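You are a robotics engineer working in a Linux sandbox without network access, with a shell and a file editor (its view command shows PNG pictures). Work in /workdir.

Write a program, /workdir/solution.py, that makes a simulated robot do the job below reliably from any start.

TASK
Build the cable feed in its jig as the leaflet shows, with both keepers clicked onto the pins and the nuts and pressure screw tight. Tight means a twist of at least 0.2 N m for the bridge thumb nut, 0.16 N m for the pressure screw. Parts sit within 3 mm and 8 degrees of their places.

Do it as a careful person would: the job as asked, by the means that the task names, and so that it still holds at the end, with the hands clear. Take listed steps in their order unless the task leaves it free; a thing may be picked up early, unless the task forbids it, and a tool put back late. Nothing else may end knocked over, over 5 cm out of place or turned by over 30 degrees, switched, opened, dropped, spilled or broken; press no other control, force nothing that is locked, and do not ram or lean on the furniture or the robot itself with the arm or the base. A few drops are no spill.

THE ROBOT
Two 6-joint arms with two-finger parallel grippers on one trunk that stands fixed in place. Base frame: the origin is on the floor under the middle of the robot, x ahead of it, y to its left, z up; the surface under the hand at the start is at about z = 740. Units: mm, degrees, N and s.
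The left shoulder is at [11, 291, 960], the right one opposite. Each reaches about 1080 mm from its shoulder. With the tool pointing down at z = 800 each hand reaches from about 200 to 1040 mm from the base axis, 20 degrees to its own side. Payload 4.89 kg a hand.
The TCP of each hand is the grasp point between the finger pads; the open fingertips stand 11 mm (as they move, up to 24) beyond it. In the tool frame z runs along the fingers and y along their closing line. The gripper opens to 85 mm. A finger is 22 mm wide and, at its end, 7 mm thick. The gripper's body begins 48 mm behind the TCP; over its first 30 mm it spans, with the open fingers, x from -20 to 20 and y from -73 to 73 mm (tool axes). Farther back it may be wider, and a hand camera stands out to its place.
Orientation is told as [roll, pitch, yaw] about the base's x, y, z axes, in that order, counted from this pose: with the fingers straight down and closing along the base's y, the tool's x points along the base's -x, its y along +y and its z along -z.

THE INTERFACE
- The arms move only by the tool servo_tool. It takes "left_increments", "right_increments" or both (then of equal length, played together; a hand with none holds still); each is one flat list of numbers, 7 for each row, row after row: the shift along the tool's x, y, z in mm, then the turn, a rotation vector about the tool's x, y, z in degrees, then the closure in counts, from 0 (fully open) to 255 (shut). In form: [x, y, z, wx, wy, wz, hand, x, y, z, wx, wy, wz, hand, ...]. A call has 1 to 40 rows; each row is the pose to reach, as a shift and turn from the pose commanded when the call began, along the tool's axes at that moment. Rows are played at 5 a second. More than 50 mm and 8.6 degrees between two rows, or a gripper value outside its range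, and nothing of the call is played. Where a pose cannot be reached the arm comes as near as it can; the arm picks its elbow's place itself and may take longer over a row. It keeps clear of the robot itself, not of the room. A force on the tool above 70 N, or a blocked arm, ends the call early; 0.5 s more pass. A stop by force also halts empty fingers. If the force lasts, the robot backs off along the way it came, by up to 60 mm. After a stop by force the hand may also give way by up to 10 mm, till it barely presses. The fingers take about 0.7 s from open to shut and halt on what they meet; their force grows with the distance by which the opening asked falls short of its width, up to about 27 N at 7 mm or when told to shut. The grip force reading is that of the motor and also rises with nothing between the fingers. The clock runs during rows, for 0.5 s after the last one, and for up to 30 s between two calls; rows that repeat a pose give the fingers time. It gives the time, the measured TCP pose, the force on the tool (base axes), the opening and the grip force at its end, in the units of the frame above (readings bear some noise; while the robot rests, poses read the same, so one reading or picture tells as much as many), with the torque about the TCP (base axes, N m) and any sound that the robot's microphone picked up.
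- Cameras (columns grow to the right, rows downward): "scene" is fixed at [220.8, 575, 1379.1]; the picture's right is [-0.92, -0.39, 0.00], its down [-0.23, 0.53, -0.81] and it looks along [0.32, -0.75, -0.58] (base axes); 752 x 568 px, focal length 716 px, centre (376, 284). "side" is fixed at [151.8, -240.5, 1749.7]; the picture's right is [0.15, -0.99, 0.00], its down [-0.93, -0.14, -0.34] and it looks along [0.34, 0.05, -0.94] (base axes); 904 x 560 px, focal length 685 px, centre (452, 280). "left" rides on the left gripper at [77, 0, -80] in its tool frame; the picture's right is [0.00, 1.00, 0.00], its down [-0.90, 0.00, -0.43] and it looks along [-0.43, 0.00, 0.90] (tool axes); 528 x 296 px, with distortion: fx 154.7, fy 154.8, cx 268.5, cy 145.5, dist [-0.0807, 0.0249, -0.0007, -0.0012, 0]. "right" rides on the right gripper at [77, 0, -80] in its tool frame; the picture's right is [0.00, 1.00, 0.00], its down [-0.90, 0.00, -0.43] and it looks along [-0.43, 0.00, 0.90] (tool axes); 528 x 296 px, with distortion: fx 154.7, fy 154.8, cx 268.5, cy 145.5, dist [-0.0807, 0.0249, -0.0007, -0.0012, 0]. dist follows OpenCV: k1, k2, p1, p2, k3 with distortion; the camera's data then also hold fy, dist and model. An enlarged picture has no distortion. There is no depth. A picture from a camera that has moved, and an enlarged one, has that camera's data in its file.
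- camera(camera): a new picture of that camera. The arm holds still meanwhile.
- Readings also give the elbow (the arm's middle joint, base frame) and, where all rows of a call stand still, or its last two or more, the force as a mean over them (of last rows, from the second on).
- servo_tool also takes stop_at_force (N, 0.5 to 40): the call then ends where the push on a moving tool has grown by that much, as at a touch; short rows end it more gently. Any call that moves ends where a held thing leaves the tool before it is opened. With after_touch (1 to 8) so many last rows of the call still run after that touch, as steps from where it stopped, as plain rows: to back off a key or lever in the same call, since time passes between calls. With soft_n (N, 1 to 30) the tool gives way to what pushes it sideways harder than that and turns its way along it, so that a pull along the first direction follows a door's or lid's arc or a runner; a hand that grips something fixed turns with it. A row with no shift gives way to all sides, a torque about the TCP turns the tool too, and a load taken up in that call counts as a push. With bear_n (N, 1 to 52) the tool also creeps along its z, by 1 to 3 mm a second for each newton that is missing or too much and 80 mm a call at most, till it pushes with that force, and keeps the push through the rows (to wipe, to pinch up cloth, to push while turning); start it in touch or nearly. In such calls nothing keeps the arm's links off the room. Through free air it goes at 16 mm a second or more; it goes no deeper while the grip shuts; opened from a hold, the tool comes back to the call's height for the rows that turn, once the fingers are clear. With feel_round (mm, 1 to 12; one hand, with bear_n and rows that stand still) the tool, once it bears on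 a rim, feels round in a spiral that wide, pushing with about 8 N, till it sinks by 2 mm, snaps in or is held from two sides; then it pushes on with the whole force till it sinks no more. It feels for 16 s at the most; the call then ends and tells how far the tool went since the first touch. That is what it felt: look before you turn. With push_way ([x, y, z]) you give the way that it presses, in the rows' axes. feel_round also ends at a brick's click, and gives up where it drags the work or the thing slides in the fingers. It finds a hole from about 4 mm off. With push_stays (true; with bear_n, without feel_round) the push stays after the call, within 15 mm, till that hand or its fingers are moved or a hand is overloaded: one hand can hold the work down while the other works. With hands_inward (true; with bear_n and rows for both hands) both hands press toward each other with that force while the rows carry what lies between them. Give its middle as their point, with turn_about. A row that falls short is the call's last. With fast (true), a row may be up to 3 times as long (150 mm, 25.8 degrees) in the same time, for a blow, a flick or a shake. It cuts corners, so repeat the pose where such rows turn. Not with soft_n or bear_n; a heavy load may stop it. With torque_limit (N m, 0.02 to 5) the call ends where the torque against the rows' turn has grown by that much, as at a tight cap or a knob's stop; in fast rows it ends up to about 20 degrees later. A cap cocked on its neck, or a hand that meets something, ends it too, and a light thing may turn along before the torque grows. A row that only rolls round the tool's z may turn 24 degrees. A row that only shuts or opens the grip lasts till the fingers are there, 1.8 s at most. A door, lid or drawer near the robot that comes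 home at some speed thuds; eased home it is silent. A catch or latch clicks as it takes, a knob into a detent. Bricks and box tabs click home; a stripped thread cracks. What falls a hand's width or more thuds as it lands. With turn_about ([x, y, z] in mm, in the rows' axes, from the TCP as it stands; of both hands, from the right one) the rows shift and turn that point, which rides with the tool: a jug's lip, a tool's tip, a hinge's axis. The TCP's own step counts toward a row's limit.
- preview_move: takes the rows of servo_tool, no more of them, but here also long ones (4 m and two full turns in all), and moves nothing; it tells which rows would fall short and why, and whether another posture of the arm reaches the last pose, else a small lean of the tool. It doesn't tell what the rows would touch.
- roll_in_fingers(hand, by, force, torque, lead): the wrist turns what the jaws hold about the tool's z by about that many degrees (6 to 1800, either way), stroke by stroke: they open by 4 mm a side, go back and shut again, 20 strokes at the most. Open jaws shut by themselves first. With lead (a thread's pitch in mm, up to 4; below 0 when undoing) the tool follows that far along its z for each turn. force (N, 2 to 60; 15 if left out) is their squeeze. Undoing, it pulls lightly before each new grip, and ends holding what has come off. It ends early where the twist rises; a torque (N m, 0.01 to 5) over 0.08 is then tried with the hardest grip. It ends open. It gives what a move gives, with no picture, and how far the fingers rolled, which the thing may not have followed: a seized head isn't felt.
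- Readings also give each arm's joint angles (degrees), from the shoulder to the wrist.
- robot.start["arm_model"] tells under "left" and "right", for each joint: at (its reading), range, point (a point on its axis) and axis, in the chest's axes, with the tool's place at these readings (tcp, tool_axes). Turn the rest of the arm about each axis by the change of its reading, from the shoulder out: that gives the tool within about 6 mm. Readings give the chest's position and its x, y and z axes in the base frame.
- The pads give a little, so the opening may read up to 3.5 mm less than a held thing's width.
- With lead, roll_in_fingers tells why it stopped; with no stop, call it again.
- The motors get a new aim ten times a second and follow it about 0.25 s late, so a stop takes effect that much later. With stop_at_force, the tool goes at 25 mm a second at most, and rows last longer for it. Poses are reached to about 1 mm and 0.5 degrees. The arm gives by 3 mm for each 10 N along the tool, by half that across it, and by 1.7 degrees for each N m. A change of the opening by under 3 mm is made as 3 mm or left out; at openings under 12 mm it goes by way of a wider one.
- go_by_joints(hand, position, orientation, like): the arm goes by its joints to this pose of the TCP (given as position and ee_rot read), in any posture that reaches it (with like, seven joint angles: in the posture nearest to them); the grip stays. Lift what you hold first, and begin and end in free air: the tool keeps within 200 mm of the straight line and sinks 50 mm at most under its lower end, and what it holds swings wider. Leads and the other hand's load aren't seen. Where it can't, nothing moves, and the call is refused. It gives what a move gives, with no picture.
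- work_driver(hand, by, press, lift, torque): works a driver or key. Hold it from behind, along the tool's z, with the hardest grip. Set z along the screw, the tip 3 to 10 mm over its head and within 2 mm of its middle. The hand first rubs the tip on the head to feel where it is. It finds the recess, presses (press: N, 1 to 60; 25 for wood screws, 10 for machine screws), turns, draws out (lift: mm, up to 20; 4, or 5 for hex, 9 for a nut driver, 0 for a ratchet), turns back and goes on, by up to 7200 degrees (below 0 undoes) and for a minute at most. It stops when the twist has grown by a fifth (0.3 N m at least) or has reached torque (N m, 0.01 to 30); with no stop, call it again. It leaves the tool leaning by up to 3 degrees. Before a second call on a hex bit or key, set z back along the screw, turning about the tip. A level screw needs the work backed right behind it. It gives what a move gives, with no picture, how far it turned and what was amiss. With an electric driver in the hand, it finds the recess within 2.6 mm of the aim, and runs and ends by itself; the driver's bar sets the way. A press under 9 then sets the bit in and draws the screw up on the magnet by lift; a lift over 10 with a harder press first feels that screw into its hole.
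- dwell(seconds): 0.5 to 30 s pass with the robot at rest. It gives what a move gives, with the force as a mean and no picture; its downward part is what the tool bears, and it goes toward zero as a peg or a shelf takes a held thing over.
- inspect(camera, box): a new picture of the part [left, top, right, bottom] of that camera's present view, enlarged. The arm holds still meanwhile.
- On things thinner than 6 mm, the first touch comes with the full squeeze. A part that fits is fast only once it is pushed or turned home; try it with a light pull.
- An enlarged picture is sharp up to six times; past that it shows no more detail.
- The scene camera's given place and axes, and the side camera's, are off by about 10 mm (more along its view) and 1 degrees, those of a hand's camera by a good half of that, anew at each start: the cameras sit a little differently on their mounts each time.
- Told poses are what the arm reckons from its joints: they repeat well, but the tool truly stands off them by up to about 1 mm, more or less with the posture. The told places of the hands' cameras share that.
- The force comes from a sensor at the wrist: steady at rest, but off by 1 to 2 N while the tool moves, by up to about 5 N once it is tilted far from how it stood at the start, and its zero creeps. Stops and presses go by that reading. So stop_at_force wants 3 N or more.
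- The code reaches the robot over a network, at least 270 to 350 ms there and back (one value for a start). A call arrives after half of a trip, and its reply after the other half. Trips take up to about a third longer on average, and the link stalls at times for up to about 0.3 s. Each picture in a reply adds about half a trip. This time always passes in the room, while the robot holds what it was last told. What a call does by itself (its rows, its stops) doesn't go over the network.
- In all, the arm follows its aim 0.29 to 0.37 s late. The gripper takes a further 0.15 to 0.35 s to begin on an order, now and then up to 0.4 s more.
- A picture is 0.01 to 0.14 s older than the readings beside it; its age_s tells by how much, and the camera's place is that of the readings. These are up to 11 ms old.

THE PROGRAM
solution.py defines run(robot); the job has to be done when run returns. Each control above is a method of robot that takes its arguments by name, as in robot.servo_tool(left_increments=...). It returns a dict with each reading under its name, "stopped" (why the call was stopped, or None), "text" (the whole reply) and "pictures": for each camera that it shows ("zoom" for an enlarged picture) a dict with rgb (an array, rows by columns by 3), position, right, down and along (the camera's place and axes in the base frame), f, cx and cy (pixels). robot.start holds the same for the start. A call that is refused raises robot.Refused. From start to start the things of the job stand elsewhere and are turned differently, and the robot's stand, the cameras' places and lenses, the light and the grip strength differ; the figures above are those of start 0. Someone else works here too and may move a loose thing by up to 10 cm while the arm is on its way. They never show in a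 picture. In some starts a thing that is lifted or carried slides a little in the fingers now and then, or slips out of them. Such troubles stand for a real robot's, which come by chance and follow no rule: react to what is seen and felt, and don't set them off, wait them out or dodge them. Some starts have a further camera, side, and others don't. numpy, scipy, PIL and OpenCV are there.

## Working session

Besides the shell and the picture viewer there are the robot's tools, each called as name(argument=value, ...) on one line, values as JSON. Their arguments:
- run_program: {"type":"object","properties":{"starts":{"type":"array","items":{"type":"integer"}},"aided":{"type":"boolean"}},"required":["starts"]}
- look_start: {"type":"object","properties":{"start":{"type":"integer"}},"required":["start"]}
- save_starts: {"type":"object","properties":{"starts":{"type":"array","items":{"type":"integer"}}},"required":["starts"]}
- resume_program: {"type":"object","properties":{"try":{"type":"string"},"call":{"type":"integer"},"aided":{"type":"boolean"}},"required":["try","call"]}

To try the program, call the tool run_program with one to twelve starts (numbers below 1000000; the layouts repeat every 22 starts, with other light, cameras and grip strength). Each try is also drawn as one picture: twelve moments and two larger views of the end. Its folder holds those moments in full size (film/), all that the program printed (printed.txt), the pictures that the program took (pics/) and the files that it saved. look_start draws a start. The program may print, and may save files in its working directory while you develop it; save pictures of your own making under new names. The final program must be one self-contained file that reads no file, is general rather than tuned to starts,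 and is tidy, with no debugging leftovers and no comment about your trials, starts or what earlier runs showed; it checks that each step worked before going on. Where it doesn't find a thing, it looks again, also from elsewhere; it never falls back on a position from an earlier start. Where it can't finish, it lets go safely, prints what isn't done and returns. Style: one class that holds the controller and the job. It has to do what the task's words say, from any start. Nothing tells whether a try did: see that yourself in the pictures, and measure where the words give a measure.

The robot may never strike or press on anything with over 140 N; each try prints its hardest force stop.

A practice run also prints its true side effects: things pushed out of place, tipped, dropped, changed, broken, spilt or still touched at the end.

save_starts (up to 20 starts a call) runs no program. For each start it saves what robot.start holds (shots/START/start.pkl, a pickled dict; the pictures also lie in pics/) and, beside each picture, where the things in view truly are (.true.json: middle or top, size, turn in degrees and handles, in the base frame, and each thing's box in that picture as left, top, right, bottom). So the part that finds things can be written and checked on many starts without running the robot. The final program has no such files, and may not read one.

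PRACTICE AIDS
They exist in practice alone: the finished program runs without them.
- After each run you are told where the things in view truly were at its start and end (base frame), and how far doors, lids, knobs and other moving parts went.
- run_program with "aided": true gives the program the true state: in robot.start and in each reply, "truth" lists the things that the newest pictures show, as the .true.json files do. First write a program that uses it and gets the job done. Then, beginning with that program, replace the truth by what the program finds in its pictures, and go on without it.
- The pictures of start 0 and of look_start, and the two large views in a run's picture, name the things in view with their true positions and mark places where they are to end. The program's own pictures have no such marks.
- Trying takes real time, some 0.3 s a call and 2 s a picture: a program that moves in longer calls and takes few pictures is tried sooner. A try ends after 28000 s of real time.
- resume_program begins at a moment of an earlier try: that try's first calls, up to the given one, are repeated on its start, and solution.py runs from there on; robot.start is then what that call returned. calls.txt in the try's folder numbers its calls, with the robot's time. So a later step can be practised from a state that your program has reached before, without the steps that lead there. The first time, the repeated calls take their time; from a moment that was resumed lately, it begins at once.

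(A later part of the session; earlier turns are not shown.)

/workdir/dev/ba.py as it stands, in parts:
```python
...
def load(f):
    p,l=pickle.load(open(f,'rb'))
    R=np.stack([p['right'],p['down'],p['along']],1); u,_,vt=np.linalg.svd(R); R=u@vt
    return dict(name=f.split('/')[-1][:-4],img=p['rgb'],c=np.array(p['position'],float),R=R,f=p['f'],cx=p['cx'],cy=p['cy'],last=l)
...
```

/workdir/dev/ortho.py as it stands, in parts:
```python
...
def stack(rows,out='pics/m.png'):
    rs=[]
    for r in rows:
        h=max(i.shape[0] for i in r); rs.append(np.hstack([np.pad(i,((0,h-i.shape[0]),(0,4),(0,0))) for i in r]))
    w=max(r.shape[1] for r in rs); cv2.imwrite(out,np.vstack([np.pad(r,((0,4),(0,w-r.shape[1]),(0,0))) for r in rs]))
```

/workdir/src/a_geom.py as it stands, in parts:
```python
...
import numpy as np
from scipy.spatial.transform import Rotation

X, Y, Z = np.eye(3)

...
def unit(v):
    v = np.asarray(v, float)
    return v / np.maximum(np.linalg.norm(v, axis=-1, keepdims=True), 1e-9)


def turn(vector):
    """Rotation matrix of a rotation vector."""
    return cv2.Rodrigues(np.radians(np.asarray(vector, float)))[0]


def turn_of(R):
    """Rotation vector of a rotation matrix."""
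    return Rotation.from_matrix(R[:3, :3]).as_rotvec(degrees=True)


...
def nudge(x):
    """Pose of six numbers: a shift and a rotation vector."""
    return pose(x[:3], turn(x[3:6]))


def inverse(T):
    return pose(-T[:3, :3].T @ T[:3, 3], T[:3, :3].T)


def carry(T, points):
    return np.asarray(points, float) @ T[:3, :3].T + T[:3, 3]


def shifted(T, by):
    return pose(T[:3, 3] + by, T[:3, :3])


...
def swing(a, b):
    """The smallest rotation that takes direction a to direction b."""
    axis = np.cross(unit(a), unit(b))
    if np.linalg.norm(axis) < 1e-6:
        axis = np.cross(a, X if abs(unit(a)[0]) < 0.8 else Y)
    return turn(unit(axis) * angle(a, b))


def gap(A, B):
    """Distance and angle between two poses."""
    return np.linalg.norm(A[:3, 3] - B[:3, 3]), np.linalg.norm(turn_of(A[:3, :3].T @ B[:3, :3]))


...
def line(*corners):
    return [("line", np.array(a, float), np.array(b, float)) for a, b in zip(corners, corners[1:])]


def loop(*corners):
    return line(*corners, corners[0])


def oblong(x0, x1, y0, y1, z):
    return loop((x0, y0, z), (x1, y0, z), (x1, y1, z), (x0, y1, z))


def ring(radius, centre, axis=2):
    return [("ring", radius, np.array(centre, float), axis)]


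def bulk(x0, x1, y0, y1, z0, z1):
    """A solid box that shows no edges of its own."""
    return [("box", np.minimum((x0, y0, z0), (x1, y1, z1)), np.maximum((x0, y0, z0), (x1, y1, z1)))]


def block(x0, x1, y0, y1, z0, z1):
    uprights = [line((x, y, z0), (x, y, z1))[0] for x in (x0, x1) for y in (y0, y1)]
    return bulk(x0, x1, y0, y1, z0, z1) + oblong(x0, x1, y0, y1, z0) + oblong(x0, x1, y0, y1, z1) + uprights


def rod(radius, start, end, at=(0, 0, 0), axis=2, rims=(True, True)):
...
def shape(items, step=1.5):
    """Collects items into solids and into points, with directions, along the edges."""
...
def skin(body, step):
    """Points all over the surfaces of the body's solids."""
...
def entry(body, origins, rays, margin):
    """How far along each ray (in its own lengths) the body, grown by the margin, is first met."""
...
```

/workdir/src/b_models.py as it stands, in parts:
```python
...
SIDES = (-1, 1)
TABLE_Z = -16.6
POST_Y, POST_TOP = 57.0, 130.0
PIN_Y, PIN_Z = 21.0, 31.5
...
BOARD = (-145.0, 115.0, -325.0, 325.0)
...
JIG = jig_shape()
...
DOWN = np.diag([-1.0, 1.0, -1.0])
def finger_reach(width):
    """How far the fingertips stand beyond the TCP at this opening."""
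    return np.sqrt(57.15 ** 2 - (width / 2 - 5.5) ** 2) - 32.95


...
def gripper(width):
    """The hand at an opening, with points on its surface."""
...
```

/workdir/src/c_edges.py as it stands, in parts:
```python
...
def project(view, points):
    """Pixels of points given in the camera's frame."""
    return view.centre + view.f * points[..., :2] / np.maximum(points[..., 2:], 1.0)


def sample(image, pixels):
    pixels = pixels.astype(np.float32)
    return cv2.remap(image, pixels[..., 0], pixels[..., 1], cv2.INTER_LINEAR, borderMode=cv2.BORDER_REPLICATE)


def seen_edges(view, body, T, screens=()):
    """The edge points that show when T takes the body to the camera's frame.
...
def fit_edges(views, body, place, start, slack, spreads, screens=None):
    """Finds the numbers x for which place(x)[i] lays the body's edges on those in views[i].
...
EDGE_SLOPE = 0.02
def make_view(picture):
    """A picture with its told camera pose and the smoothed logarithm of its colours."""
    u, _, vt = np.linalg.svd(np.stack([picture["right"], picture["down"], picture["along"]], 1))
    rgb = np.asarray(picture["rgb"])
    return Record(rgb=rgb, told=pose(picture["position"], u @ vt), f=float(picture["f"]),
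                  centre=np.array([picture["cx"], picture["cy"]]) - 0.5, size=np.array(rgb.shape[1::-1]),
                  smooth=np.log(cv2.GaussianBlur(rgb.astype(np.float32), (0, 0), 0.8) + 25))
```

View /workdir/pics/m.png

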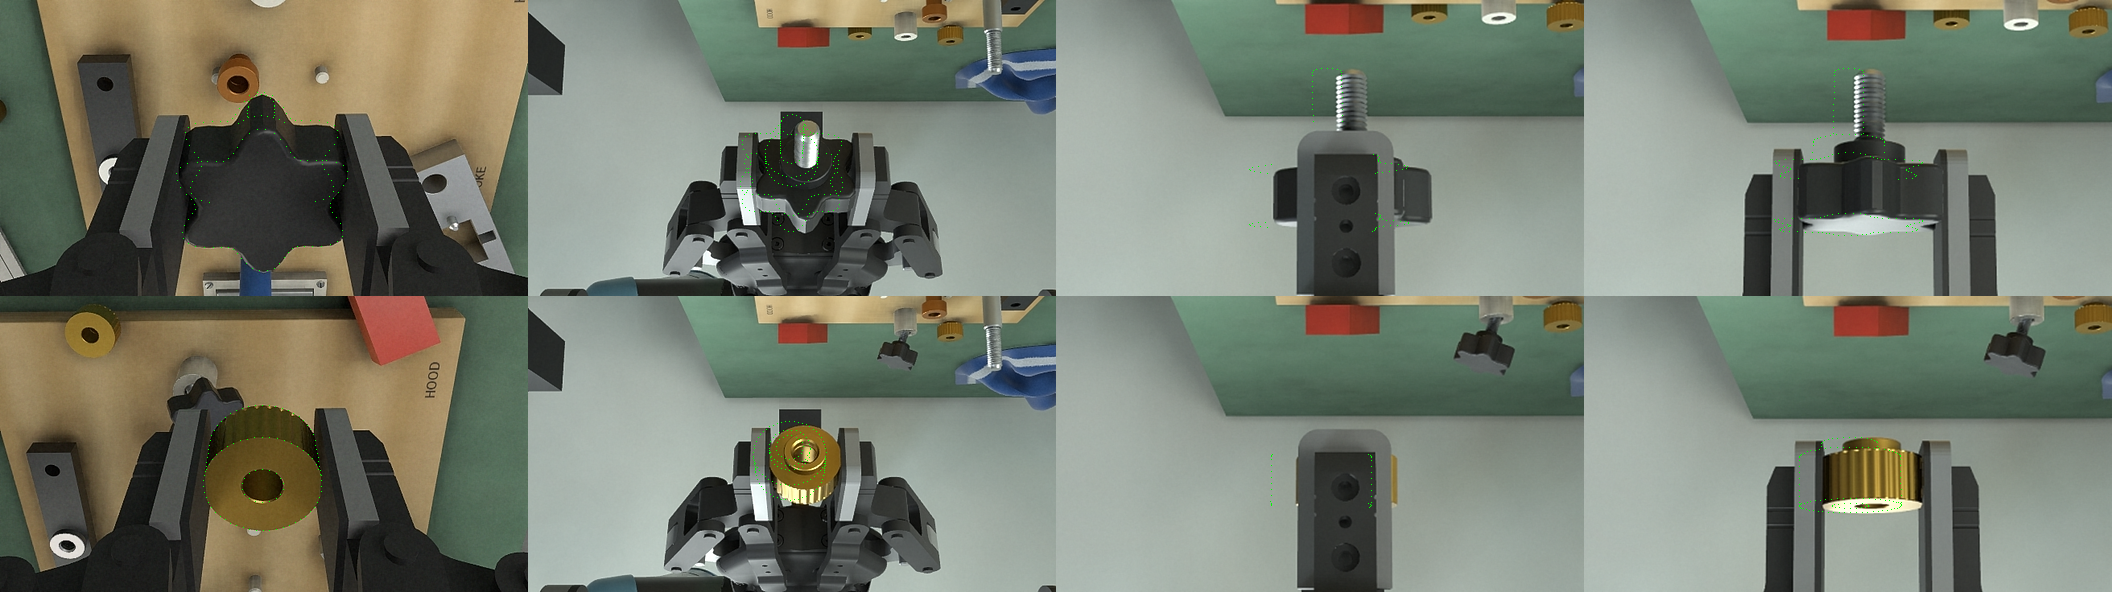

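```bash
cd /workdir && cat >> src/b_models.py <<'E'


# ---------------------------------------------------------------- the parts, each turned as it is when fitted

def roller_items(stubs):
    items = rod(17.9, -9.9, 9.9, axis=0)
    for a in SIDES:
        items += ring(12.9, a * 9.9 * X, 0) + ring(8.3, a * 9.9 * X, 0)
        items += rod(4, a * 9.9, a * 20, axis=0) if stubs else ring(4.1, a * 9.9 * X, 0)
    return items


def pin_items():
    return (rod(7.8, -38, -24, axis=0) + rod(3.7, -24, 25.8, axis=0, rims=(False, True))
            + rod(2.7, 25.8, 32.2, axis=0, rims=(False, False)) + rod(3.2, 32.2, 36.5, axis=0) + ring(2.5, 38 * X, 0))


def keeper_items():
    items = bulk(-2.4, 2.4, -9.6, 9.6, -7, 19.5) + oblong(-2.4, 2.4, -9.6, 9.6, 19.5)
    for a, b in itertools.product(SIDES, SIDES):
        items += line(*[(a * 2.4, b * y, z) for y, z in ((9.6, 19.5), (9.6, -7), (8, -7), (8, -19.5), (3, -19.5), (3, -7))])
    return items + bulk(-2.4, 2.4, -8, -3, -19.5, -7) + bulk(-2.4, 2.4, 3, 8, -19.5, -7)


def yoke_items():
    items = block(-23, 23, -70, 70, -8, 8)
    window = [(0, 19.7), (10.8, 19.7), (10.8, 4.5), (20.7, 4.5), (20.7, 0)]
    for a in SIDES:
        items += rod(3, 8, 15, 26 * a * Y) + ring(7.3, (0, a * POST_Y, 8)) + ring(7.3, (0, a * POST_Y, -8))
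        items += oblong(-10.8, 10.8, -19.7, 19.7, -8)[a + 1:a + 3]
        for b in SIDES:
            items += line(*[(a * x, b * y, 8) for x, y in window])
    return items


def hood_items():
    items = block(-16, 16, -33, 33, -10, 10) + oblong(-11.5, 11.5, -19.5, 19.5, -10)
    return items + ring(3.5, (0, 26, -10)) + ring(3.5, (0, -26, -10))


def bridge_items():
    items = block(-13, 13, -70, 70, -5, 5) + rod(11, 5, 8.7) + ring(4, 8.7 * Z)
    return items + [ring(4.3, (0, a * POST_Y, b * 5))[0] for a in SIDES for b in SIDES]


def screw_items():
    t = np.radians(np.arange(0, 360, 5))
    radius = 19.7 - 2.8 * (1 - np.cos(6 * t))
    items = rod(14, -7, 7, rims=(False, False)) + rod(8.7, -13, -7) + rod(3.8, -31.7, -13)
    for z in (-7, 7):
        items += loop(*np.c_[radius * np.cos(t), radius * np.sin(t), np.full(len(t), z)])
    return items + [rod(3.5, -7, 7, turn(Z * 60 * k) @ (16 * X))[0] for k in range(6)]


def hold(width, closing, tips, approach=-Z):
    """A grip on a part: the tool's pose in the part's frame when its fingertips meet at the given point."""
    frame = np.column_stack([np.cross(closing, approach), closing, approach])
    return Record(width=width, tool=pose(tips - finger_reach(width) * approach, frame))


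def part_kind(name, items, colour, seats, fit, sites, axis=None, turns=(Z * 180,)):
    """A kind of part.

    fit is the grip that it is fitted with, as (width, closing line, fingertips); sites are places where it may be
    taken from any side, as (width, closing line, middle). Turns, and any turn about its axis, leave it the same.
    """
    body = shape(items, 1.0)
    body.skin = skin(body, 3)
    spins = [np.eye(3)] if axis is None else [turn(axis * 15 * k) for k in range(24)]
    twins = [pose(R=turn(vector) @ R) for vector in (0 * Z, *turns) for R in spins]
    width, closing, tips = fit
    return Record(name=name, body=body, outline=shape(items, 2.5), colour=colour, axis=axis, twins=twins, sites=sites,
                  seats=[pose(seat) for seat in seats], holds=[hold(width, a * closing, np.array(tips)) for a in SIDES])


def both(x, y, z):
    return [(x, y, z), (x, -y, z)]


ROLLER = part_kind("lower roller", roller_items(False), "steel", both(0, PIN_Y, PIN_Z), (20, X, (0, 0, 7)),
                   [(36, Y, 0 * Z)], X)
PIN = part_kind("axle pin", pin_items(), "steel", both(-1, PIN_Y, PIN_Z), (16, Y, (-36.5, 0, -6)),
                [(8, Y, 10 * X)], X, ())
KEEPER = part_kind("pin keeper", keeper_items(), "yellow", both(27.8, PIN_Y, 39.8), (19.2, Y, (0, 0, 7.5)),
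                   [(19.2, Y, -7 * Z), (5, X, -7 * Z)])
SLEEVE = part_kind("spring sleeve", rod(9.9, -27, 27) + ring(5.4, 27 * Z) + ring(5.4, -27 * Z), "blue",
                   both(0, POST_Y, 37), (20, X, (0, 0, 15)), [(20, X, -13 * Z)], Z, (X * 180,))
GUIDE = part_kind("cable guide", block(-2.85, 2.85, -13.8, 13.8, -16.7, 16.7) + ring(8.6, 2.85 * X, 0)
                  + ring(8.6, -2.85 * X, 0), "copper", [(18, 0, 47), (-18, 0, 47)], (27.6, Y, (0, 0, 6)),
                  [(27.6, Y, -10 * Z), (6, X, -10 * Z)], turns=(Z * 180, X * 180, Y * 180))
YOKE = part_kind("roller yoke", yoke_items(), "steel", [(0, 0, 72)], (46, X, (0, 0, -4)), [(46, X, 40 * Y)])
TOP_ROLLER = part_kind("top roller", roller_items(True), "steel", [(0, 0, 76)], (20, X, (0, 0, 6)), [(36, Y, 0 * Z)], X)
BUSHING = part_kind("post bushing", rod(10.9, 3, 12) + rod(6.7, -12, 3) + ring(5.2, 12 * Z) + ring(5.2, -12 * Z),
                    "copper", both(0, POST_Y, 77), (22, X, (0, 0, 4)), [(13.4, X, -10 * Z)], Z, ())
HOOD = part_kind("roller hood", hood_items(), "red", [(0, 0, 90)], (32, X, (0, 0, -4)), [(32, X, 26 * Y)])
BRIDGE = part_kind("feed bridge", bridge_items(), "black", [(0, 0, 110)], (26, X, (0, 0, -3.5)), [(26, X, 40 * Y)])
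NUT = part_kind("thumb nut", rod(12.8, -5, 8) + rod(7, -8, -5) + ring(4.4, 8 * Z) + ring(4.4, -8 * Z), "brass",
                both(0, POST_Y, 123), (26, X, (0, 0, -3)), [(26, X, -8 * Z)], Z, ())
SCREW = part_kind("pressure screw", screw_items(), "black", [(0, 0, 131.7)], (35, Y, (0, 0, -6)), [(8, X, -24 * Z)],
                  turns=[Z * 60 * k for k in range(1, 6)])
KINDS = (YOKE, BRIDGE, HOOD, SLEEVE, SCREW, KEEPER, GUIDE, PIN, TOP_ROLLER, ROLLER, NUT, BUSHING)
E
cat > src/d_search.py <<'E'


# ---------------------------------------------------------------- searching pictures for shapes

def coarse(view, point, grain):
    """The view shrunk to about `grain` mm a pixel at a point, with a map of its edges for each of eight normals."""
    shrink = max(1.0, grain * view.f / carry(inverse(view.eye), point)[2])
    width = 24 * round(view.size[0] / shrink / 24)
    if width not in view.smaller:
        k = width / view.size[0]
        rgb = cv2.resize(view.rgb, None, fx=k, fy=k, interpolation=cv2.INTER_AREA).astype(np.float32)
        down, right = np.gradient(np.log(cv2.GaussianBlur(rgb, (0, 0), 0.6) + 25), axis=(0, 1))
        maps = []
        for t in np.arange(8) * np.pi / 8:
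            c, s = np.cos(t), np.sin(t)
            slope = np.linalg.norm(right * c + down * s, axis=2)
            step = np.round(np.array([s, c]) * 1.2).astype(int)
            crest = (slope >= np.roll(slope, step, (0, 1))) & (slope > np.roll(slope, -step, (0, 1)))
            slope = crest * np.maximum(slope - np.linalg.norm(down * c - right * s, axis=2), 0)
            strength = (slope ** 2 / (slope ** 2 + EDGE_SLOPE ** 2)).astype(np.float32)
            maps.append(np.minimum(3 * cv2.GaussianBlur(strength, (0, 0), 1.2), 1)
                        - 2 * cv2.GaussianBlur(strength, (0, 0), 6))
        view.smaller[width] = Record(rgb=rgb, eye=view.eye, f=view.f * k, centre=(view.centre + 0.5) * k - 0.5,
                                     size=np.array(rgb.shape[1::-1]), edges=np.array(maps))
    return view.smaller[width]


def rays(view, pixels):
    """Directions, in the camera's frame, of the rays through pixels."""
    return np.concatenate([(pixels - view.centre) / view.f, np.ones_like(pixels[..., :1])], -1)


def stencil(view, body, T):
    """Where to read a view's maps for a body at a pose: map numbers, pixels and weights.

    Maps 0 to 7 hold edges; map 8 holds the body's colour, which counts for it inside its outline and against it outside.
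    """
    _, pixels, normals, length = seen_edges(view, body, T)
    if len(pixels) < 8:
        return None
    layers = np.round(np.arctan2(normals[:, 1], normals[:, 0]) * 8 / np.pi).astype(int) % 8
    beside = np.vstack([pixels + 2.2 * normals, pixels - 2.2 * normals])
    back = inverse(T)
    inside = np.isfinite(entry(body, back[:3, 3], rays(view, beside) @ back[:3, :3].T, 0))
    shares = np.where(inside, 1 / max(inside.sum(), 1), -1 / max((~inside).sum(), 1))
    return (np.r_[layers, np.full(len(beside), 8)], np.vstack([pixels, beside]),
            np.r_[length / length.sum(), COLOUR_WEIGHT * shares])


def search(views, body, poses, reach, tint=None, grain=1.0):
    """Slides each pose level by up to `reach` and scores it on the views; gives (score, pose) pairs, the best first."""
    steps = np.arange(-int(reach / grain / 1.5), int(reach / grain / 1.5) + 1) * grain * 1.5
    shifts = np.stack(np.meshgrid(steps, steps, [0]), -1).reshape(-1, 3)
    scores = np.zeros((len(poses), len(shifts)))
    for view in views:
        view = coarse(view, poses[0][:3, 3], grain)
        colour = tint(view) if tint else np.zeros(view.rgb.shape[:2])
        border = int(3 * reach / grain) + 8
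        maps = np.pad(np.concatenate([view.edges, colour[None]]), ((0, 0), (border, border), (border, border)))
        strides = np.array([1, maps.shape[2]])
        back = inverse(view.eye)
        for score, T in zip(scores, poses):
            marks = stencil(view, body, back @ T)
            if marks:
                layers, pixels, weights = marks
                moves = project(view, carry(back, T[:3, 3] + shifts)) - project(view, carry(back, T[:3, 3]))
                moves = np.clip(np.round(moves), 4 - border, border - 4).astype(int) @ strides
                spots = layers * maps[0].size + (np.round(pixels).astype(int) + border) @ strides
                score += maps.ravel()[moves[:, None] + spots] @ weights / len(views)
    found = [(score.max(), shifted(T, shifts[score.argmax()])) for score, T in zip(scores, poses)]
    return sorted(found, key=lambda pair: -pair[0])


def refine(views, body, T, slack, spreads, screens=()):
    """Fits a body's pose to views, within a slack of shifts and turns; screens are (shape, pose) pairs.

    Gives the pose and the share of the body's edges that was found.
    """
    def moved(x):
        return pose(T[:3, 3] + x[:3], turn(x[3:]) @ T[:3, :3])

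    backs = [inverse(view.eye) for view in views]
    hiding = [[(screen, back @ place) for screen, place in [*screens, view.hand]] for view, back in zip(views, backs)]
    x, found, _ = fit_edges(views, body, lambda x: [back @ moved(x) for back in backs], np.zeros(6), slack, spreads, hiding)
    return moved(x), found


def from_above(view, xs, ys, z):
    """The view's colours laid on a level grid (rows along x), and where the view shows the grid at all."""
    points = np.stack(np.broadcast_arrays(xs[:, None], ys, z), -1)
    ahead = carry(inverse(view.eye), points)
    pixels = project(view, ahead)
    shown = (ahead[..., 2] > 1) & (pixels >= 0).all(-1) & (pixels <= view.size - 1).all(-1)
    return pixels, shown


def chroma(rgb):
    """Redness, blueness and brightness, as logarithms."""
    logs = np.log(np.asarray(rgb, np.float32) + 6)
    return np.stack([logs[..., 0] - logs[..., 1], logs[..., 2] - logs[..., 1], logs.mean(-1)], -1)


COLOUR_WEIGHT = 0.6


def find_board(view):
    """The pose of the jig's frame, from the wooden board that stands out warm against the mat; None if it does not show."""
    cell, (x0, x1, y0, y1) = 4.0, BOARD
    below = view.eye[:3, 3] + view.eye[:3, 2] * (BOARD_HEIGHT - view.eye[2, 3]) / view.eye[2, 2]
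    xs, ys = np.arange(-400, 401, cell), np.arange(-600, 601, cell)
    inner = np.ones((int((x1 - x0) / cell), int((y1 - y0) / cell)), np.float32)
    rim = 1 - np.pad(inner, 6)
    kernel = np.pad(inner, 6) / inner.sum() - rim / rim.sum()
    best = None
    for yaw in range(-24, 25, 3):
        frame = pose(below, turn(Z * yaw))
        pixels, shown = from_above(Record(**{**vars(view), "eye": inverse(frame) @ view.eye}), xs, ys, 0)
        colours = sample(chroma(view.rgb), pixels)
        warmth = np.clip(colours[..., 0] - 0.5 * colours[..., 1], -0.2, 0.45)
        scores = cv2.filter2D(np.where(shown, warmth, np.median(warmth[shown])).astype(np.float32), -1, kernel)
        i, j = np.unravel_index(scores.argmax(), scores.shape)
        if best is None or scores[i, j] > best.score:
            within = (np.abs(xs - xs[i]) < 110)[:, None] & (np.abs(ys - ys[j]) < 300) & shown
            best = Record(score=scores[i, j], wood=np.median(colours[within], 0),
                          pose=frame @ pose((xs[i] - (x0 + x1) / 2, ys[j] - (y0 + y1) / 2, 0)))
    return best if best.score > 0.12 else None
E
sed -i 's/^TABLE_Z = -16.6/BOARD_HEIGHT = 757.0\nTABLE_Z = -17.0/' src/b_models.py
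python3 - <<'E'
s=open('/workdir/src/c_edges.py').read()
s=s.replace("centre=np.array([picture[\"cx\"], picture[\"cy\"]]) - 0.5, size=np.array(rgb.shape[1::-1]),","centre=np.array([picture[\"cx\"], picture[\"cy\"]]) - 0.5, size=np.array(rgb.shape[1::-1]), smaller={},")
open('/workdir/src/c_edges.py','w').write(s)
E
cat > src/e_class.py <<'E'


# ---------------------------------------------------------------- tool poses

def upright(tips, yaw=0.0, width=85.0, lean=(0, 0, 0)):
    """The tool's pose with its fingertips at a point, turned by yaw and then leaned by a rotation vector."""
    R = turn(lean) @ turn(Z * yaw) @ DOWN
    return pose(tips - finger_reach(width) * R[:, 2], R)


def attitude(T):
    """A tool pose as position, lean and yaw, so that poses can be blended."""
    lean = swing(-Z, T[:3, 2])
    level = lean.T @ T[:3, :3] @ DOWN
    return np.r_[T[:3, 3], turn_of(lean), np.degrees(np.arctan2(level[1, 0], level[0, 0]))]


def between(A, B, stride, twist=8.0):
    """Poses from A to B, at most a stride and a twist apart."""
    a, b = attitude(A), attitude(B)
    n = int(max(np.linalg.norm(b[:3] - a[:3]) / stride, (np.linalg.norm(b[3:6] - a[3:6]) + abs(b[6] - a[6])) / twist)) + 1
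    return [pose(x[:3], turn(x[3:6]) @ turn(Z * x[6]) @ DOWN) for x in np.linspace(a, b, n + 1)[1:]]


def counts_for(width):
    return int(np.clip(round((85.2 - width) * 3), 0, 255))


class CableFeed:
    """Builds the cable feed with two arms and their cameras."""

    def __init__(self, robot):
        self.robot = robot
        self.reply = robot.start
        self.left, self.right = self.hands = [self.new_hand("left", 1), self.new_hand("right", -1)]

    def new_hand(self, name, side):
        """What is known of a hand: base takes its readings to the jig's frame, lens corrects its camera's told pose."""
        hand = Record(name=name, side=side, base=np.eye(4), lens=np.eye(4), counts=0, wood=None,
                      optics=self.robot.start["pictures"][name])
        hand.aim = self.told(hand)
        hand.mount = inverse(hand.aim) @ make_view(hand.optics).told
        return hand

    # ------------------------------------------------------------ readings and motion

    def read(self, hand, what):
        return np.array(self.reply[f"{hand.name}_{what}"], float)

    def told(self, hand):
        return pose(self.read(hand, "position"),
                    Rotation.from_euler("xyz", self.read(hand, "ee_rot"), degrees=True).as_matrix() @ DOWN)

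    def tool(self, hand):
        return hand.base @ self.told(hand)

    def width(self, hand):
        return float(self.read(hand, "width"))

    def rows(self, hand, poses):
        back = inverse(hand.base @ hand.aim)
        return [float(n) for T in poses for n in (*(back @ T)[:3, 3], *turn_of(back @ T), hand.counts)]

    def play(self, hand, poses, **options):
        """Runs the tool through poses; False if the robot stopped on the way."""
        for first in range(0, len(poses), 40):
            batch = poses[first:first + 40]
            self.reply = self.robot.servo_tool(**{hand.name + "_increments": self.rows(hand, batch)}, **options)
            hand.aim = inverse(hand.base) @ batch[-1]
            if self.reply["stopped"] or gap(hand.aim, self.told(hand))[0] > 1.5:
                hand.aim = self.told(hand)
            if self.reply["stopped"]:
                return False
        return True

    def move(self, hand, *goals, stride=40, **options):
        """Moves the tool in straight lines through the goals, resting a moment at each corner."""
        poses = [hand.base @ hand.aim]
        for goal in goals:
            poses += poses[-1:] * (len(poses) > 1) + between(poses[-1], goal, stride)
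        return self.play(hand, poses[1:], **options)

    def park(self, hand):
        self.move(hand, upright((-100, hand.side * 430, 300)))

    # ------------------------------------------------------------ looking

    def look(self, hand, point, zoom):
        """An enlarged picture round a point from the hand's camera."""
        optics = hand.optics
        ahead = carry(inverse(self.tool(hand) @ hand.mount @ hand.lens), point)
        slope = ahead[:2] / max(ahead[2], 1)
        square = slope @ slope
        bend = 1 + optics["dist"][0] * square + optics["dist"][1] * square ** 2
        size = np.array(optics["rgb"].shape[1::-1])
        half = size / 2 / np.clip(zoom, 1, 6)
        middle = np.clip((optics["cx"], optics["cy"]) + optics["f"] * bend * slope, half, size - half)
        box = [int(round(n)) for n in (*(middle - half), *(middle + half))]
        view = make_view(self.robot.inspect(camera=hand.name, box=box)["pictures"]["zoom"])
        view.eye, view.wood = hand.base @ view.told @ hand.lens, hand.wood
        view.hand = gripper(round(self.width(hand))), self.tool(hand)
        return view

    def viewpoint(self, hand, point, away, yaw=0.0, pitch=0.0):
        """The tool pose from which the camera sees a point straight ahead, clear of the fingers."""
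        R = turn(Z * yaw) @ turn(Y * pitch) @ DOWN
        sight = R @ hand.mount[:3, :3] @ unit((0, -0.2, 1))
        return pose(point - away * sight - R @ hand.mount[:3, 3], R)

    def find_bench(self, hand):
        """Finds the board from high up and takes the jig's frame from it, roughly."""
        for x, y, yaw in ((520, 0, 0), (440, 120, 15), (620, 120, -15)):
            spot = np.array([x, hand.side * y, BOARD_HEIGHT])
            self.move(hand, self.viewpoint(hand, spot, 450, yaw, 10))
            board = find_board(self.look(hand, spot, 1.15))
            if board:
                hand.base, hand.wood = inverse(board.pose), board.wood
                return
        raise Unfinished("the board is not in sight")

    def calibrate(self, hand):
        """Looks at the jig from several sides to learn where it stands and how the camera sits on the hand."""
        middle, views, sights = 40 * Z, [], []
        for away, yaw, pitch in ((300, 0, 10), (240, 0, -15), (230, 0, 30), (250, 90, 0), (260, -90, 0),
                                 (230, 50, 25), (330, -45, -10)):
            self.move(hand, self.viewpoint(hand, middle, away, yaw, pitch))
            view = self.look(hand, middle, away / 115)
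            guesses = [pose(Z * z, turn(Z * twist)) for z in (-9, 0, 9) for twist in (-4, 0, 4)]
            fits = [refine([view], JIG, T, [20, 20, 20, 2, 2, 5], (4, 3, 2, 1.5, 1, 0.6))
                    for _, T in search([view], JIG, guesses, 42, grain=1.5)[:3]]
            T, found = max(fits, key=lambda fit: fit[1])
            print("calib", hand.name, away, yaw, pitch, T[:3, 3].round(1), turn_of(T).round(2), [round(f, 2) for _, f in fits])  # DEV
            if found > 0.4:
                views.append(view)
                sights.append(inverse(view.eye) @ T)
        if len(views) < 4:
            raise Unfinished("the jig is not in sight")
        corners = JIG.points[::150]

        def place(x):
            return [inverse(hand.base @ view.told @ nudge(x[:6])) @ nudge(x[6:]) for view in views]

        def misses(x):
            return np.concatenate([(carry(A, corners) - carry(B, corners)).ravel() for A, B in zip(place(x), sights)])

        x = least_squares(misses, np.zeros(12), loss="soft_l1").x
        hiding = [[(view.hand[0], inverse(view.eye) @ view.hand[1])] for view in views]
        x, found, _ = fit_edges(views, JIG, place, x, [15, 15, 15, 2, 2, 2, 50, 50, 20, 0.2, 0.2, 9], (1.5, 1, 0.7, 0.5), hiding)
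        print("calib", x.round(2), found, np.abs(misses(x)).max())  # DEV
        hand.lens, hand.base = nudge(x[:6]), inverse(nudge(x[6:])) @ hand.base
        print("jig at", inverse(hand.base)[:3, 3].round(2), turn_of(inverse(hand.base)).round(2))  # DEV
E
sed -i 's/^from scipy.spatial.transform import Rotation/from scipy.optimize import least_squares\nfrom scipy.spatial.transform import Rotation/; s/^X, Y, Z = np.eye(3)/X, Y, Z = np.eye(3)\nUnfinished = RuntimeError/' src/a_geom.py
cat > build.py <<'E'
"""python3 build.py [dev/harness.py]  -> solution.py"""
import sys,glob,re
src=''.join(open(f).read() for f in sorted(glob.glob('/workdir/src/*.py')))
if len(sys.argv)>1:
    src+='\n'+open('/workdir/dev/hook.py').read()+'\n'+open(sys.argv[1]).read()
else:
    src=''.join(l for l in src.splitlines(True) if '# DEV' not in l)
open('/workdir/solution.py','w').write(src)
E
cat > dev/hook.py <<'E'
import pickle, time, os
np.set_printoptions(suppress=True, linewidth=200, precision=2)
def slim(v):
    d={k:x for k,x in vars(v).items() if k not in('smooth','smaller','hand')}
    d['tool']=v.hand[1]; d['width']=v.width; return d
class Dev(CableFeed):
    n=0; tag=''
    def look(self,hand,point,zoom):
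        v=CableFeed.look(self,hand,point,zoom); v.width=round(self.width(hand)); v.who=hand.name; v.point=np.array(point,float); v.base=hand.base; v.lens=hand.lens
        v.name=f'v{self.n:03d}_{self.tag}'; self.n+=1
        pickle.dump(slim(v),open(v.name+'.pkl','wb'))
        return v
E
cat > dev/lib.py <<'E'
import sys,glob,pickle,time,json
sys.path.insert(0,'/workdir')
exec(''.join(open(f).read() for f in sorted(glob.glob('/workdir/src/*.py'))))
np.set_printoptions(suppress=True, linewidth=200, precision=2)
def loadv(f):
    d=pickle.load(open(f,'rb')); v=Record(**d); v.smaller={}; v.smooth=np.log(cv2.GaussianBlur(v.rgb.astype(np.float32),(0,0),0.8)+25); v.hand=(gripper(v.width),v.tool); return v
def draw(v,items,s=1,screens=True,im=None):
    if im is None: im=cv2.resize(v.rgb[:,:,::-1].copy(),None,fx=s,fy=s,interpolation=cv2.INTER_CUBIC)
    back=inverse(v.eye)
    for it in items:
        body,T=it[:2]; col=it[2] if len(it)>2 else (0,255,0)
        _,px,_,_=seen_edges(v,body,back@T,[(v.hand[0],back@v.hand[1])] if screens else ())
        for p in px:
            q=((p+.5)*s-.5).round().astype(int); im[q[1],q[0]]=col
            if s>1: im[q[1]+1,q[0]]=col;im[q[1],q[0]+1]=col
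    cv2.putText(im,getattr(v,'name',''),(3,13),0,0.45,(0,0,255),1)
    return im
def tile(ims,cols,out='/workdir/pics/m.png'):
    h=max(i.shape[0] for i in ims);w=max(i.shape[1] for i in ims)
    ims=[np.pad(i,((0,h-i.shape[0]),(0,w-i.shape[1]),(0,0))) for i in ims]
    while len(ims)%cols: ims.append(np.zeros_like(ims[0]))
    cv2.imwrite(out,np.vstack([np.hstack(ims[i:i+cols]) for i in range(0,len(ims),cols)]))
E
cat > dev/h_collect.py <<'E'
def run(robot):
    j=Dev(robot)
    j.move(j.right,upright((450,-520,1060)))
    for h in j.hands:
        t=time.process_time()
        j.tag='bench'; j.find_bench(h); print('board',inverse(h.base)[:3,3],turn_of(h.base),h.wood)
        j.tag='cal'; j.calibrate(h)
        j.tag='survey'
        for x,y in((-100,90),(-100,290),(80,290),(80,90)):
            p=np.array([x,h.side*y,0.]); j.move(h,j.viewpoint(h,p,340,0,5)); j.look(h,p+(0,h.side*(20 if y<200 else -20),0),1.9)
        j.park(h)
        print('cpu',time.process_time()-t,j.reply['clock'])
    print(robot.preview_move(right_increments=[0,0,0,0,0,0,0, 0,900,0,0,0,0,0, -900,0,0,0,0,0,0,0,0,0,0,0,179,0]))
E
python3 build.py dev/h_collect.py && time python3 -c "import solution"
```

```text
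real	0m0.298s
user	0m0.406s
sys	0m0.032s
```

run_program(starts=[0,5])

```text
start 0: the program crashed; ended at 35 s after 17 calls; force stops 0; side effects: none; picture: runs/009_start0/film.png
truly, at the start (base frame, mm): lower roller middle [658.0, 68.0, 775.0], turned 141.0 degrees; axle pin middle [574.0, 20.0, 770.0], turned -90.0 degrees; cable guide middle [620.0, 130.0, 774.0], turned -90.0 degrees; spring sleeve middle [649.0, -160.0, 784.0], turned 122.0 degrees; post bushing middle [573.0, -350.0, 769.0], turned -21.0 degrees; lower roller middle [379.0, 129.0, 758.0], turned 63.0 degrees; axle pin middle [574.0, 70.0, 770.0], turned -90.0 degrees; cable guide middle [620.0, 188.0, 774.0], turned -90.0 degrees; spring sleeve middle [566.0, -208.0, 784.0], turned 31.0 degrees; post bushing middle [733.0, -312.0, 752.0], turned 82.0 degrees; roller yoke middle [432.0, -225.0, 769.0], turned 117.0 degrees; top roller middle [661.0, -27.0, 775.0], turned -2.0 degrees; roller hood middle [458.0, -451.0, 762.0], turned -65.0 degrees; feed bridge middle [645.0, -290.0, 770.0], turned -90.0 degrees; pin keeper middle [550.0, 130.0, 776.0], turned -90.0 degrees; bridge thumb nut middle [609.0, -434.0, 765.0], turned -94.0 degrees
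truly, at the end (base frame, mm): lower roller middle [658.0, 68.0, 775.0], turned 141.0 degrees; axle pin middle [574.0, 20.0, 770.0], turned -90.0 degrees; cable guide middle [620.0, 130.0, 774.0], turned -90.0 degrees; spring sleeve middle [649.0, -160.0, 784.0], turned 122.0 degrees; post bushing middle [573.0, -350.0, 769.0], turned -21.0 degrees; lower roller middle [379.0, 129.0, 758.0], turned 63.0 degrees; axle pin middle [574.0, 70.0, 770.0], turned -90.0 degrees; cable guide middle [620.0, 188.0, 774.0], turned -90.0 degrees; spring sleeve middle [566.0, -208.0, 784.0], turned 31.0 degrees; post bushing middle [733.0, -312.0, 752.0], turned 82.0 degrees; roller yoke middle [432.0, -225.0, 769.0], turned 117.0 degrees; top roller middle [661.0, -27.0, 775.0], turned -2.0 degrees; roller hood middle [458.0, -451.0, 762.0], turned -65.0 degrees; feed bridge middle [645.0, -290.0, 770.0], turned -90.0 degrees; pin keeper middle [550.0, 130.0, 776.0], turned -90.0 degrees; bridge thumb nut middle [609.0, -434.0, 765.0], turned -94.0 degrees
board [826.1  588.56 757.  ] [0. 0. 3.] [ 0.47 -0.45  4.64]
calib left 300 0 10 [40.4 41.6  4.5] [0.25 0.75 2.89] [0.18, 0.14, 0.13]
calib left 240 0 -15 [-30.7  43.6 -16.9] [ 0.11 -0.33  3.28] [0.16, 0.23, 0.18]
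calib left 230 0 30 [15.6 31.   8.4] [-0.75  0.74 -0.26] [0.09, 0.13, 0.13]
calib left 250 90 0 [40.2 37.7 -2.8] [-0.26 -0.9   3.6 ] [0.15, 0.14, 0.15]
calib left 260 -90 0 [  0.7 -32.3   0.1] [-0.07  0.51  3.34] [0.11, 0.13, 0.12]
calib left 230 50 25 [ -4.8 -30.7   0.6] [0.04 0.75 5.8 ] [0.12, 0.13, 0.15]
calib left 330 -45 -10 [-17.5  -5.7  -5.9] [-0.84 -0.81  3.49] [0.15, 0.13, 0.14]
Traceback (most recent call last):
  File "solution.py", line 815, in run
    j.tag='cal'; j.calibrate(h)
                 ~~~~~~~~~~~^^^
  File "solution.py", line 780, in calibrate
    raise Unfinished("the jig is not in sight")
RuntimeError: the jig is not in sight

start 5: the program crashed; ended at 33 s after 17 calls; force stops 0; side effects: none; picture: runs/009_start5/film.png
truly, at the start (base frame, mm): lower roller middle [774.0, 116.0, 775.0], turned 42.0 degrees; axle pin middle [674.0, 170.0, 770.0], turned -90.0 degrees; cable guide middle [720.0, 280.0, 774.0], turned -90.0 degrees; spring sleeve middle [537.0, -7.0, 784.0], turned -81.0 degrees; post bushing middle [589.0, -310.0, 752.0], turned 10.0 degrees; lower roller middle [812.0, 332.0, 750.0], turned -124.0 degrees; axle pin middle [674.0, 220.0, 770.0], turned -90.0 degrees; cable guide middle [720.0, 338.0, 774.0], turned -90.0 degrees; spring sleeve middle [725.0, -13.0, 784.0], turned -167.0 degrees; post bushing middle [556.0, -272.0, 769.0], turned 179.0 degrees; roller yoke middle [541.0, -138.0, 769.0], turned 87.0 degrees; top roller middle [589.0, 55.0, 775.0], turned -101.0 degrees; roller hood middle [687.0, -320.0, 750.0], turned -31.0 degrees; feed bridge middle [745.0, -140.0, 770.0], turned -90.0 degrees; pin keeper middle [650.0, 280.0, 776.0], turned -90.0 degrees; bridge thumb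 nut middle [604.0, -243.0, 765.0], turned 38.0 degrees
truly, at the end (base frame, mm): lower roller middle [774.0, 116.0, 775.0], turned 42.0 degrees; axle pin middle [674.0, 170.0, 770.0], turned -90.0 degrees; cable guide middle [720.0, 280.0, 774.0], turned -90.0 degrees; spring sleeve middle [537.0, -7.0, 784.0], turned -81.0 degrees; post bushing middle [589.0, -310.0, 752.0], turned 10.0 degrees; lower roller middle [812.0, 332.0, 750.0], turned -124.0 degrees; axle pin middle [674.0, 220.0, 770.0], turned -90.0 degrees; cable guide middle [720.0, 338.0, 774.0], turned -90.0 degrees; spring sleeve middle [725.0, -13.0, 784.0], turned -167.0 degrees; post bushing middle [556.0, -272.0, 769.0], turned 179.0 degrees; roller yoke middle [541.0, -138.0, 769.0], turned 87.0 degrees; top roller middle [589.0, 55.0, 775.0], turned -101.0 degrees; roller hood middle [687.0, -320.0, 750.0], turned -31.0 degrees; feed bridge middle [745.0, -140.0, 770.0], turned -90.0 degrees; pin keeper middle [650.0, 280.0, 776.0], turned -90.0 degrees; bridge thumb nut middle [604.0, -243.0, 765.0], turned 38.0 degrees
board [890.81 624.76 757.  ] [  0.   0. -12.] [ 0.42 -0.36  4.34]
calib left 300 0 10 [-28.4 -40.1 -14.5] [-0.42 -0.39 -5.54] [0.19, 0.18, 0.18]
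calib left 240 0 -15 [  1.7 -42.9  -5.2] [-0.73  0.12  1.05] [0.14, 0.14, 0.14]
calib left 230 0 30 [ 16.8 -35.9   0.6] [-0.76 -0.39  3.96] [0.12, 0.13, 0.14]
calib left 250 90 0 [ 15.9 -30.6   7.7] [-0.45  1.72 -3.35] [0.14, 0.13, 0.16]
calib left 260 -90 0 [ 21.4 -34.1 -13. ] [-0.25  1.79  1.09] [0.18, 0.18, 0.18]
calib left 230 50 25 [ 23.7 -38.9  -8. ] [ 0.1  -0.16  0.22] [0.15, 0.17, 0.16]
calib left 330 -45 -10 [  5.1 -39.3  14.7] [ 0.86 -1.3   5.55] [0.14, 0.14, 0.12]
Traceback (most recent call last):
  File "solution.py", line 815, in run
    j.tag='cal'; j.calibrate(h)
                 ~~~~~~~~~~~^^^
  File "solution.py", line 780, in calibrate
    raise Unfinished("the jig is not in sight")
RuntimeError: the jig is not in sight
```

```bash
cd /workdir; cat > dev/t3.py <<'E'
from lib import *
V=[loadv(f'runs/009_start{s}/v000_bench.pkl') for s in (0,5)]
tile([draw(v,[]) for v in V],2)
E
python3 dev/t3.py
```

```text
(no output)
```

View /workdir/pics/m.png

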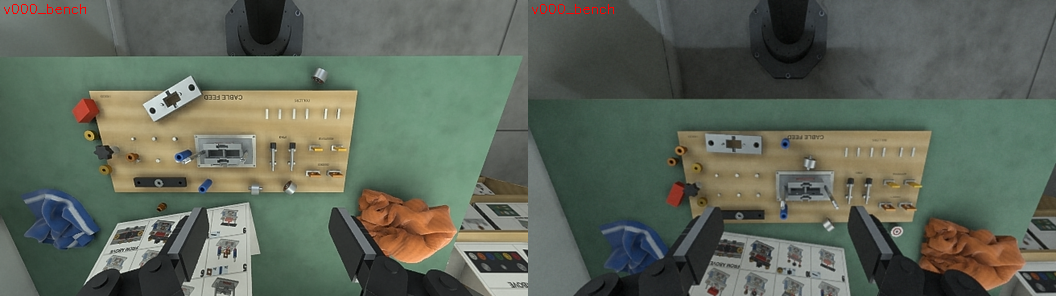

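```bash
cd /workdir && python3 - <<'E'
s=open('src/d_search.py').read()
a=s.index('        warmth = np.clip'); b=s.index('        i, j = np.unravel')
s=s[:a]+'''        warmth = colours[..., 0] - 0.5 * colours[..., 1]
        warmth = np.where(shown & (warmth < 0.6), np.clip(warmth, -0.15, 0.3), 0).astype(np.float32)
        scores = cv2.filter2D(warmth, -1, kernel, borderType=cv2.BORDER_CONSTANT)
'''+s[b:]
open('src/d_search.py','w').write(s)
E
cat > dev/t3.py <<'E'
from lib import *
V=[loadv(f'runs/009_start{s}/v000_bench.pkl') for s in (0,5)]
for v in V:
    b=find_board(v); print(b.score,b.wood,b.pose[:3,3],turn_of(b.pose))
E
python3 dev/t3.py; python3 build.py dev/h_collect.py
```

```text
0.27716053 [ 0.1  -0.31  4.96] [562.95 -93.04 757.  ] [0. 0. 0.]
0.22497314 [ 0.09 -0.27  4.78] [654.38  45.03 757.  ] [0. 0. 0.]
```

run_program(starts=[5])

```text
start 5: the program ran to its end; ended at 101 s after 52 calls; force stops 0; side effects: none; picture: runs/010_start5/film.png
truly, at the start (base frame, mm): lower roller middle [774.0, 116.0, 775.0], turned 42.0 degrees; axle pin middle [674.0, 170.0, 770.0], turned -90.0 degrees; cable guide middle [720.0, 280.0, 774.0], turned -90.0 degrees; spring sleeve middle [537.0, -7.0, 784.0], turned -81.0 degrees; post bushing middle [589.0, -310.0, 752.0], turned 10.0 degrees; lower roller middle [812.0, 332.0, 750.0], turned -124.0 degrees; axle pin middle [674.0, 220.0, 770.0], turned -90.0 degrees; cable guide middle [720.0, 338.0, 774.0], turned -90.0 degrees; spring sleeve middle [725.0, -13.0, 784.0], turned -167.0 degrees; post bushing middle [556.0, -272.0, 769.0], turned 179.0 degrees; roller yoke middle [541.0, -138.0, 769.0], turned 87.0 degrees; top roller middle [589.0, 55.0, 775.0], turned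 -101.0 degrees; roller hood middle [687.0, -320.0, 750.0], turned -31.0 degrees; feed bridge middle [745.0, -140.0, 770.0], turned -90.0 degrees; pin keeper middle [650.0, 280.0, 776.0], turned -90.0 degrees; bridge thumb nut middle [604.0, -243.0, 765.0], turned 38.0 degrees
truly, at the end (base frame, mm): lower roller middle [774.0, 116.0, 775.0], turned 42.0 degrees; axle pin middle [674.0, 170.0, 770.0], turned -90.0 degrees; cable guide middle [720.0, 280.0, 774.0], turned -90.0 degrees; spring sleeve middle [537.0, -7.0, 784.0], turned -81.0 degrees; post bushing middle [589.0, -310.0, 752.0], turned 10.0 degrees; lower roller middle [812.0, 332.0, 750.0], turned -124.0 degrees; axle pin middle [674.0, 220.0, 770.0], turned -90.0 degrees; cable guide middle [720.0, 338.0, 774.0], turned -90.0 degrees; spring sleeve middle [725.0, -13.0, 784.0], turned -167.0 degrees; post bushing middle [556.0, -272.0, 769.0], turned 179.0 degrees; roller yoke middle [541.0, -138.0, 769.0], turned 87.0 degrees; top roller middle [589.0, 55.0, 775.0], turned -101.0 degrees; roller hood middle [687.0, -320.0, 750.0], turned -31.0 degrees; feed bridge middle [745.0, -140.0, 770.0], turned -90.0 degrees; pin keeper middle [650.0, 280.0, 776.0], turned -90.0 degrees; bridge thumb nut middle [604.0, -243.0, 765.0], turned 38.0 degrees
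board [654.38  45.03 757.  ] [0. 0. 0.] [ 0.09 -0.27  4.78]
calib left 300 0 10 [ 6.8 -6.8  1.5] [-0.45  0.14  0.18] [0.82, 0.82, 0.82]
calib left 240 0 -15 [ 5.7 -6.1  1.9] [-0.56  0.23 -0.2 ] [0.89, 0.89, 0.89]
calib left 230 0 30 [ 7.4 -5.9  1.3] [-0.36  0.11  0.25] [0.81, 0.81, 0.81]
calib left 250 90 0 [11.2  1.   1.8] [ 0.09 -0.47  0.  ] [0.8, 0.8, 0.8]
calib left 260 -90 0 [-0.4 -1.7  1.6] [ 0.16  0.62 -0.  ] [0.83, 0.83, 0.83]
calib left 230 50 25 [10.7 -2.7  1.2] [-0.17 -0.32  0.3 ] [0.79, 0.79, 0.79]
calib left 330 -45 -10 [ 1.  -5.3  1.8] [-0.41  0.34 -0.15] [0.85, 0.85, 0.85]
calib [ 2.79 -2.13  1.28 -0.06  0.55  0.31  5.35 -0.42 -0.33  0.09  0.05 -0.05] 0.8150049144894915 0.51149145173585
jig at [659.73  44.61 756.67] [ 0.09  0.05 -0.05]
cpu 3.557742196 52.0
board [650.15  58.65 757.  ] [0. 0. 0.] [ 0.09 -0.26  4.89]
calib right 300 0 10 [  8.8 -13.6   7.2] [-0.29  0.42  0.59] [0.81, 0.81, 0.81]
calib right 240 0 -15 [  6.4 -13.3   7. ] [-0.59  0.36  0.29] [0.88, 0.88, 0.88]
calib right 230 0 30 [ 10.9 -12.5   7.3] [-0.17  0.33  0.57] [0.79, 0.79, 0.79]
calib right 250 90 0 [  9.4 -14.7   7.4] [-0.23 -0.34  0.48] [0.8, 0.7, 0.63]
calib right 260 -90 0 [  9.9 -12.    6.7] [0.34 0.52 0.5 ] [0.8, 0.8, 0.8]
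calib right 230 50 25 [  9.3 -11.8   7.1] [-0.34  0.29  0.53] [0.82, 0.82, 0.49]
calib right 330 -45 -10 [  7.1 -11.1   6.5] [-0.26  0.48  0.31] [0.82, 0.82, 0.82]
calib [ -2.2   -3.39   5.89  -0.43   0.28   0.61   9.52 -13.42   0.83   0.06  -0.04   0.03] 0.8051517000368807 0.44892117040996027
jig at [659.67  45.24 757.83] [ 0.06 -0.04  0.03]
cpu 3.4679884559999996 100.8
{'stopped': None, 'text': 'right hand would fall short: row 2, 3, 4 (row 2: joint 3 at its end (1 is at the shoulder); short by 246.0 mm and 0.0 degrees; another posture of the arm reaches the last pose)', 'right hand would fall short': 'row 2, 3, 4 (row 2: joint 3 at its end (1 is at the shoulder); short by 246.0 mm and 0.0 degrees; another posture of the arm reaches the last pose)', 'pictures': {}}
```

```bash
cd /workdir; cat > dev/t3.py <<'E'
from lib import *
V=[loadv(f) for f in sorted(glob.glob('runs/010_start5/v*_survey.pkl'))]
tile([draw(v,[(shape(block(*BOARD,-17,0),4),np.eye(4)),(HOLDERS,np.eye(4))]) for v in V],3)
E
python3 dev/t3.py
```

```text
(no output)
```

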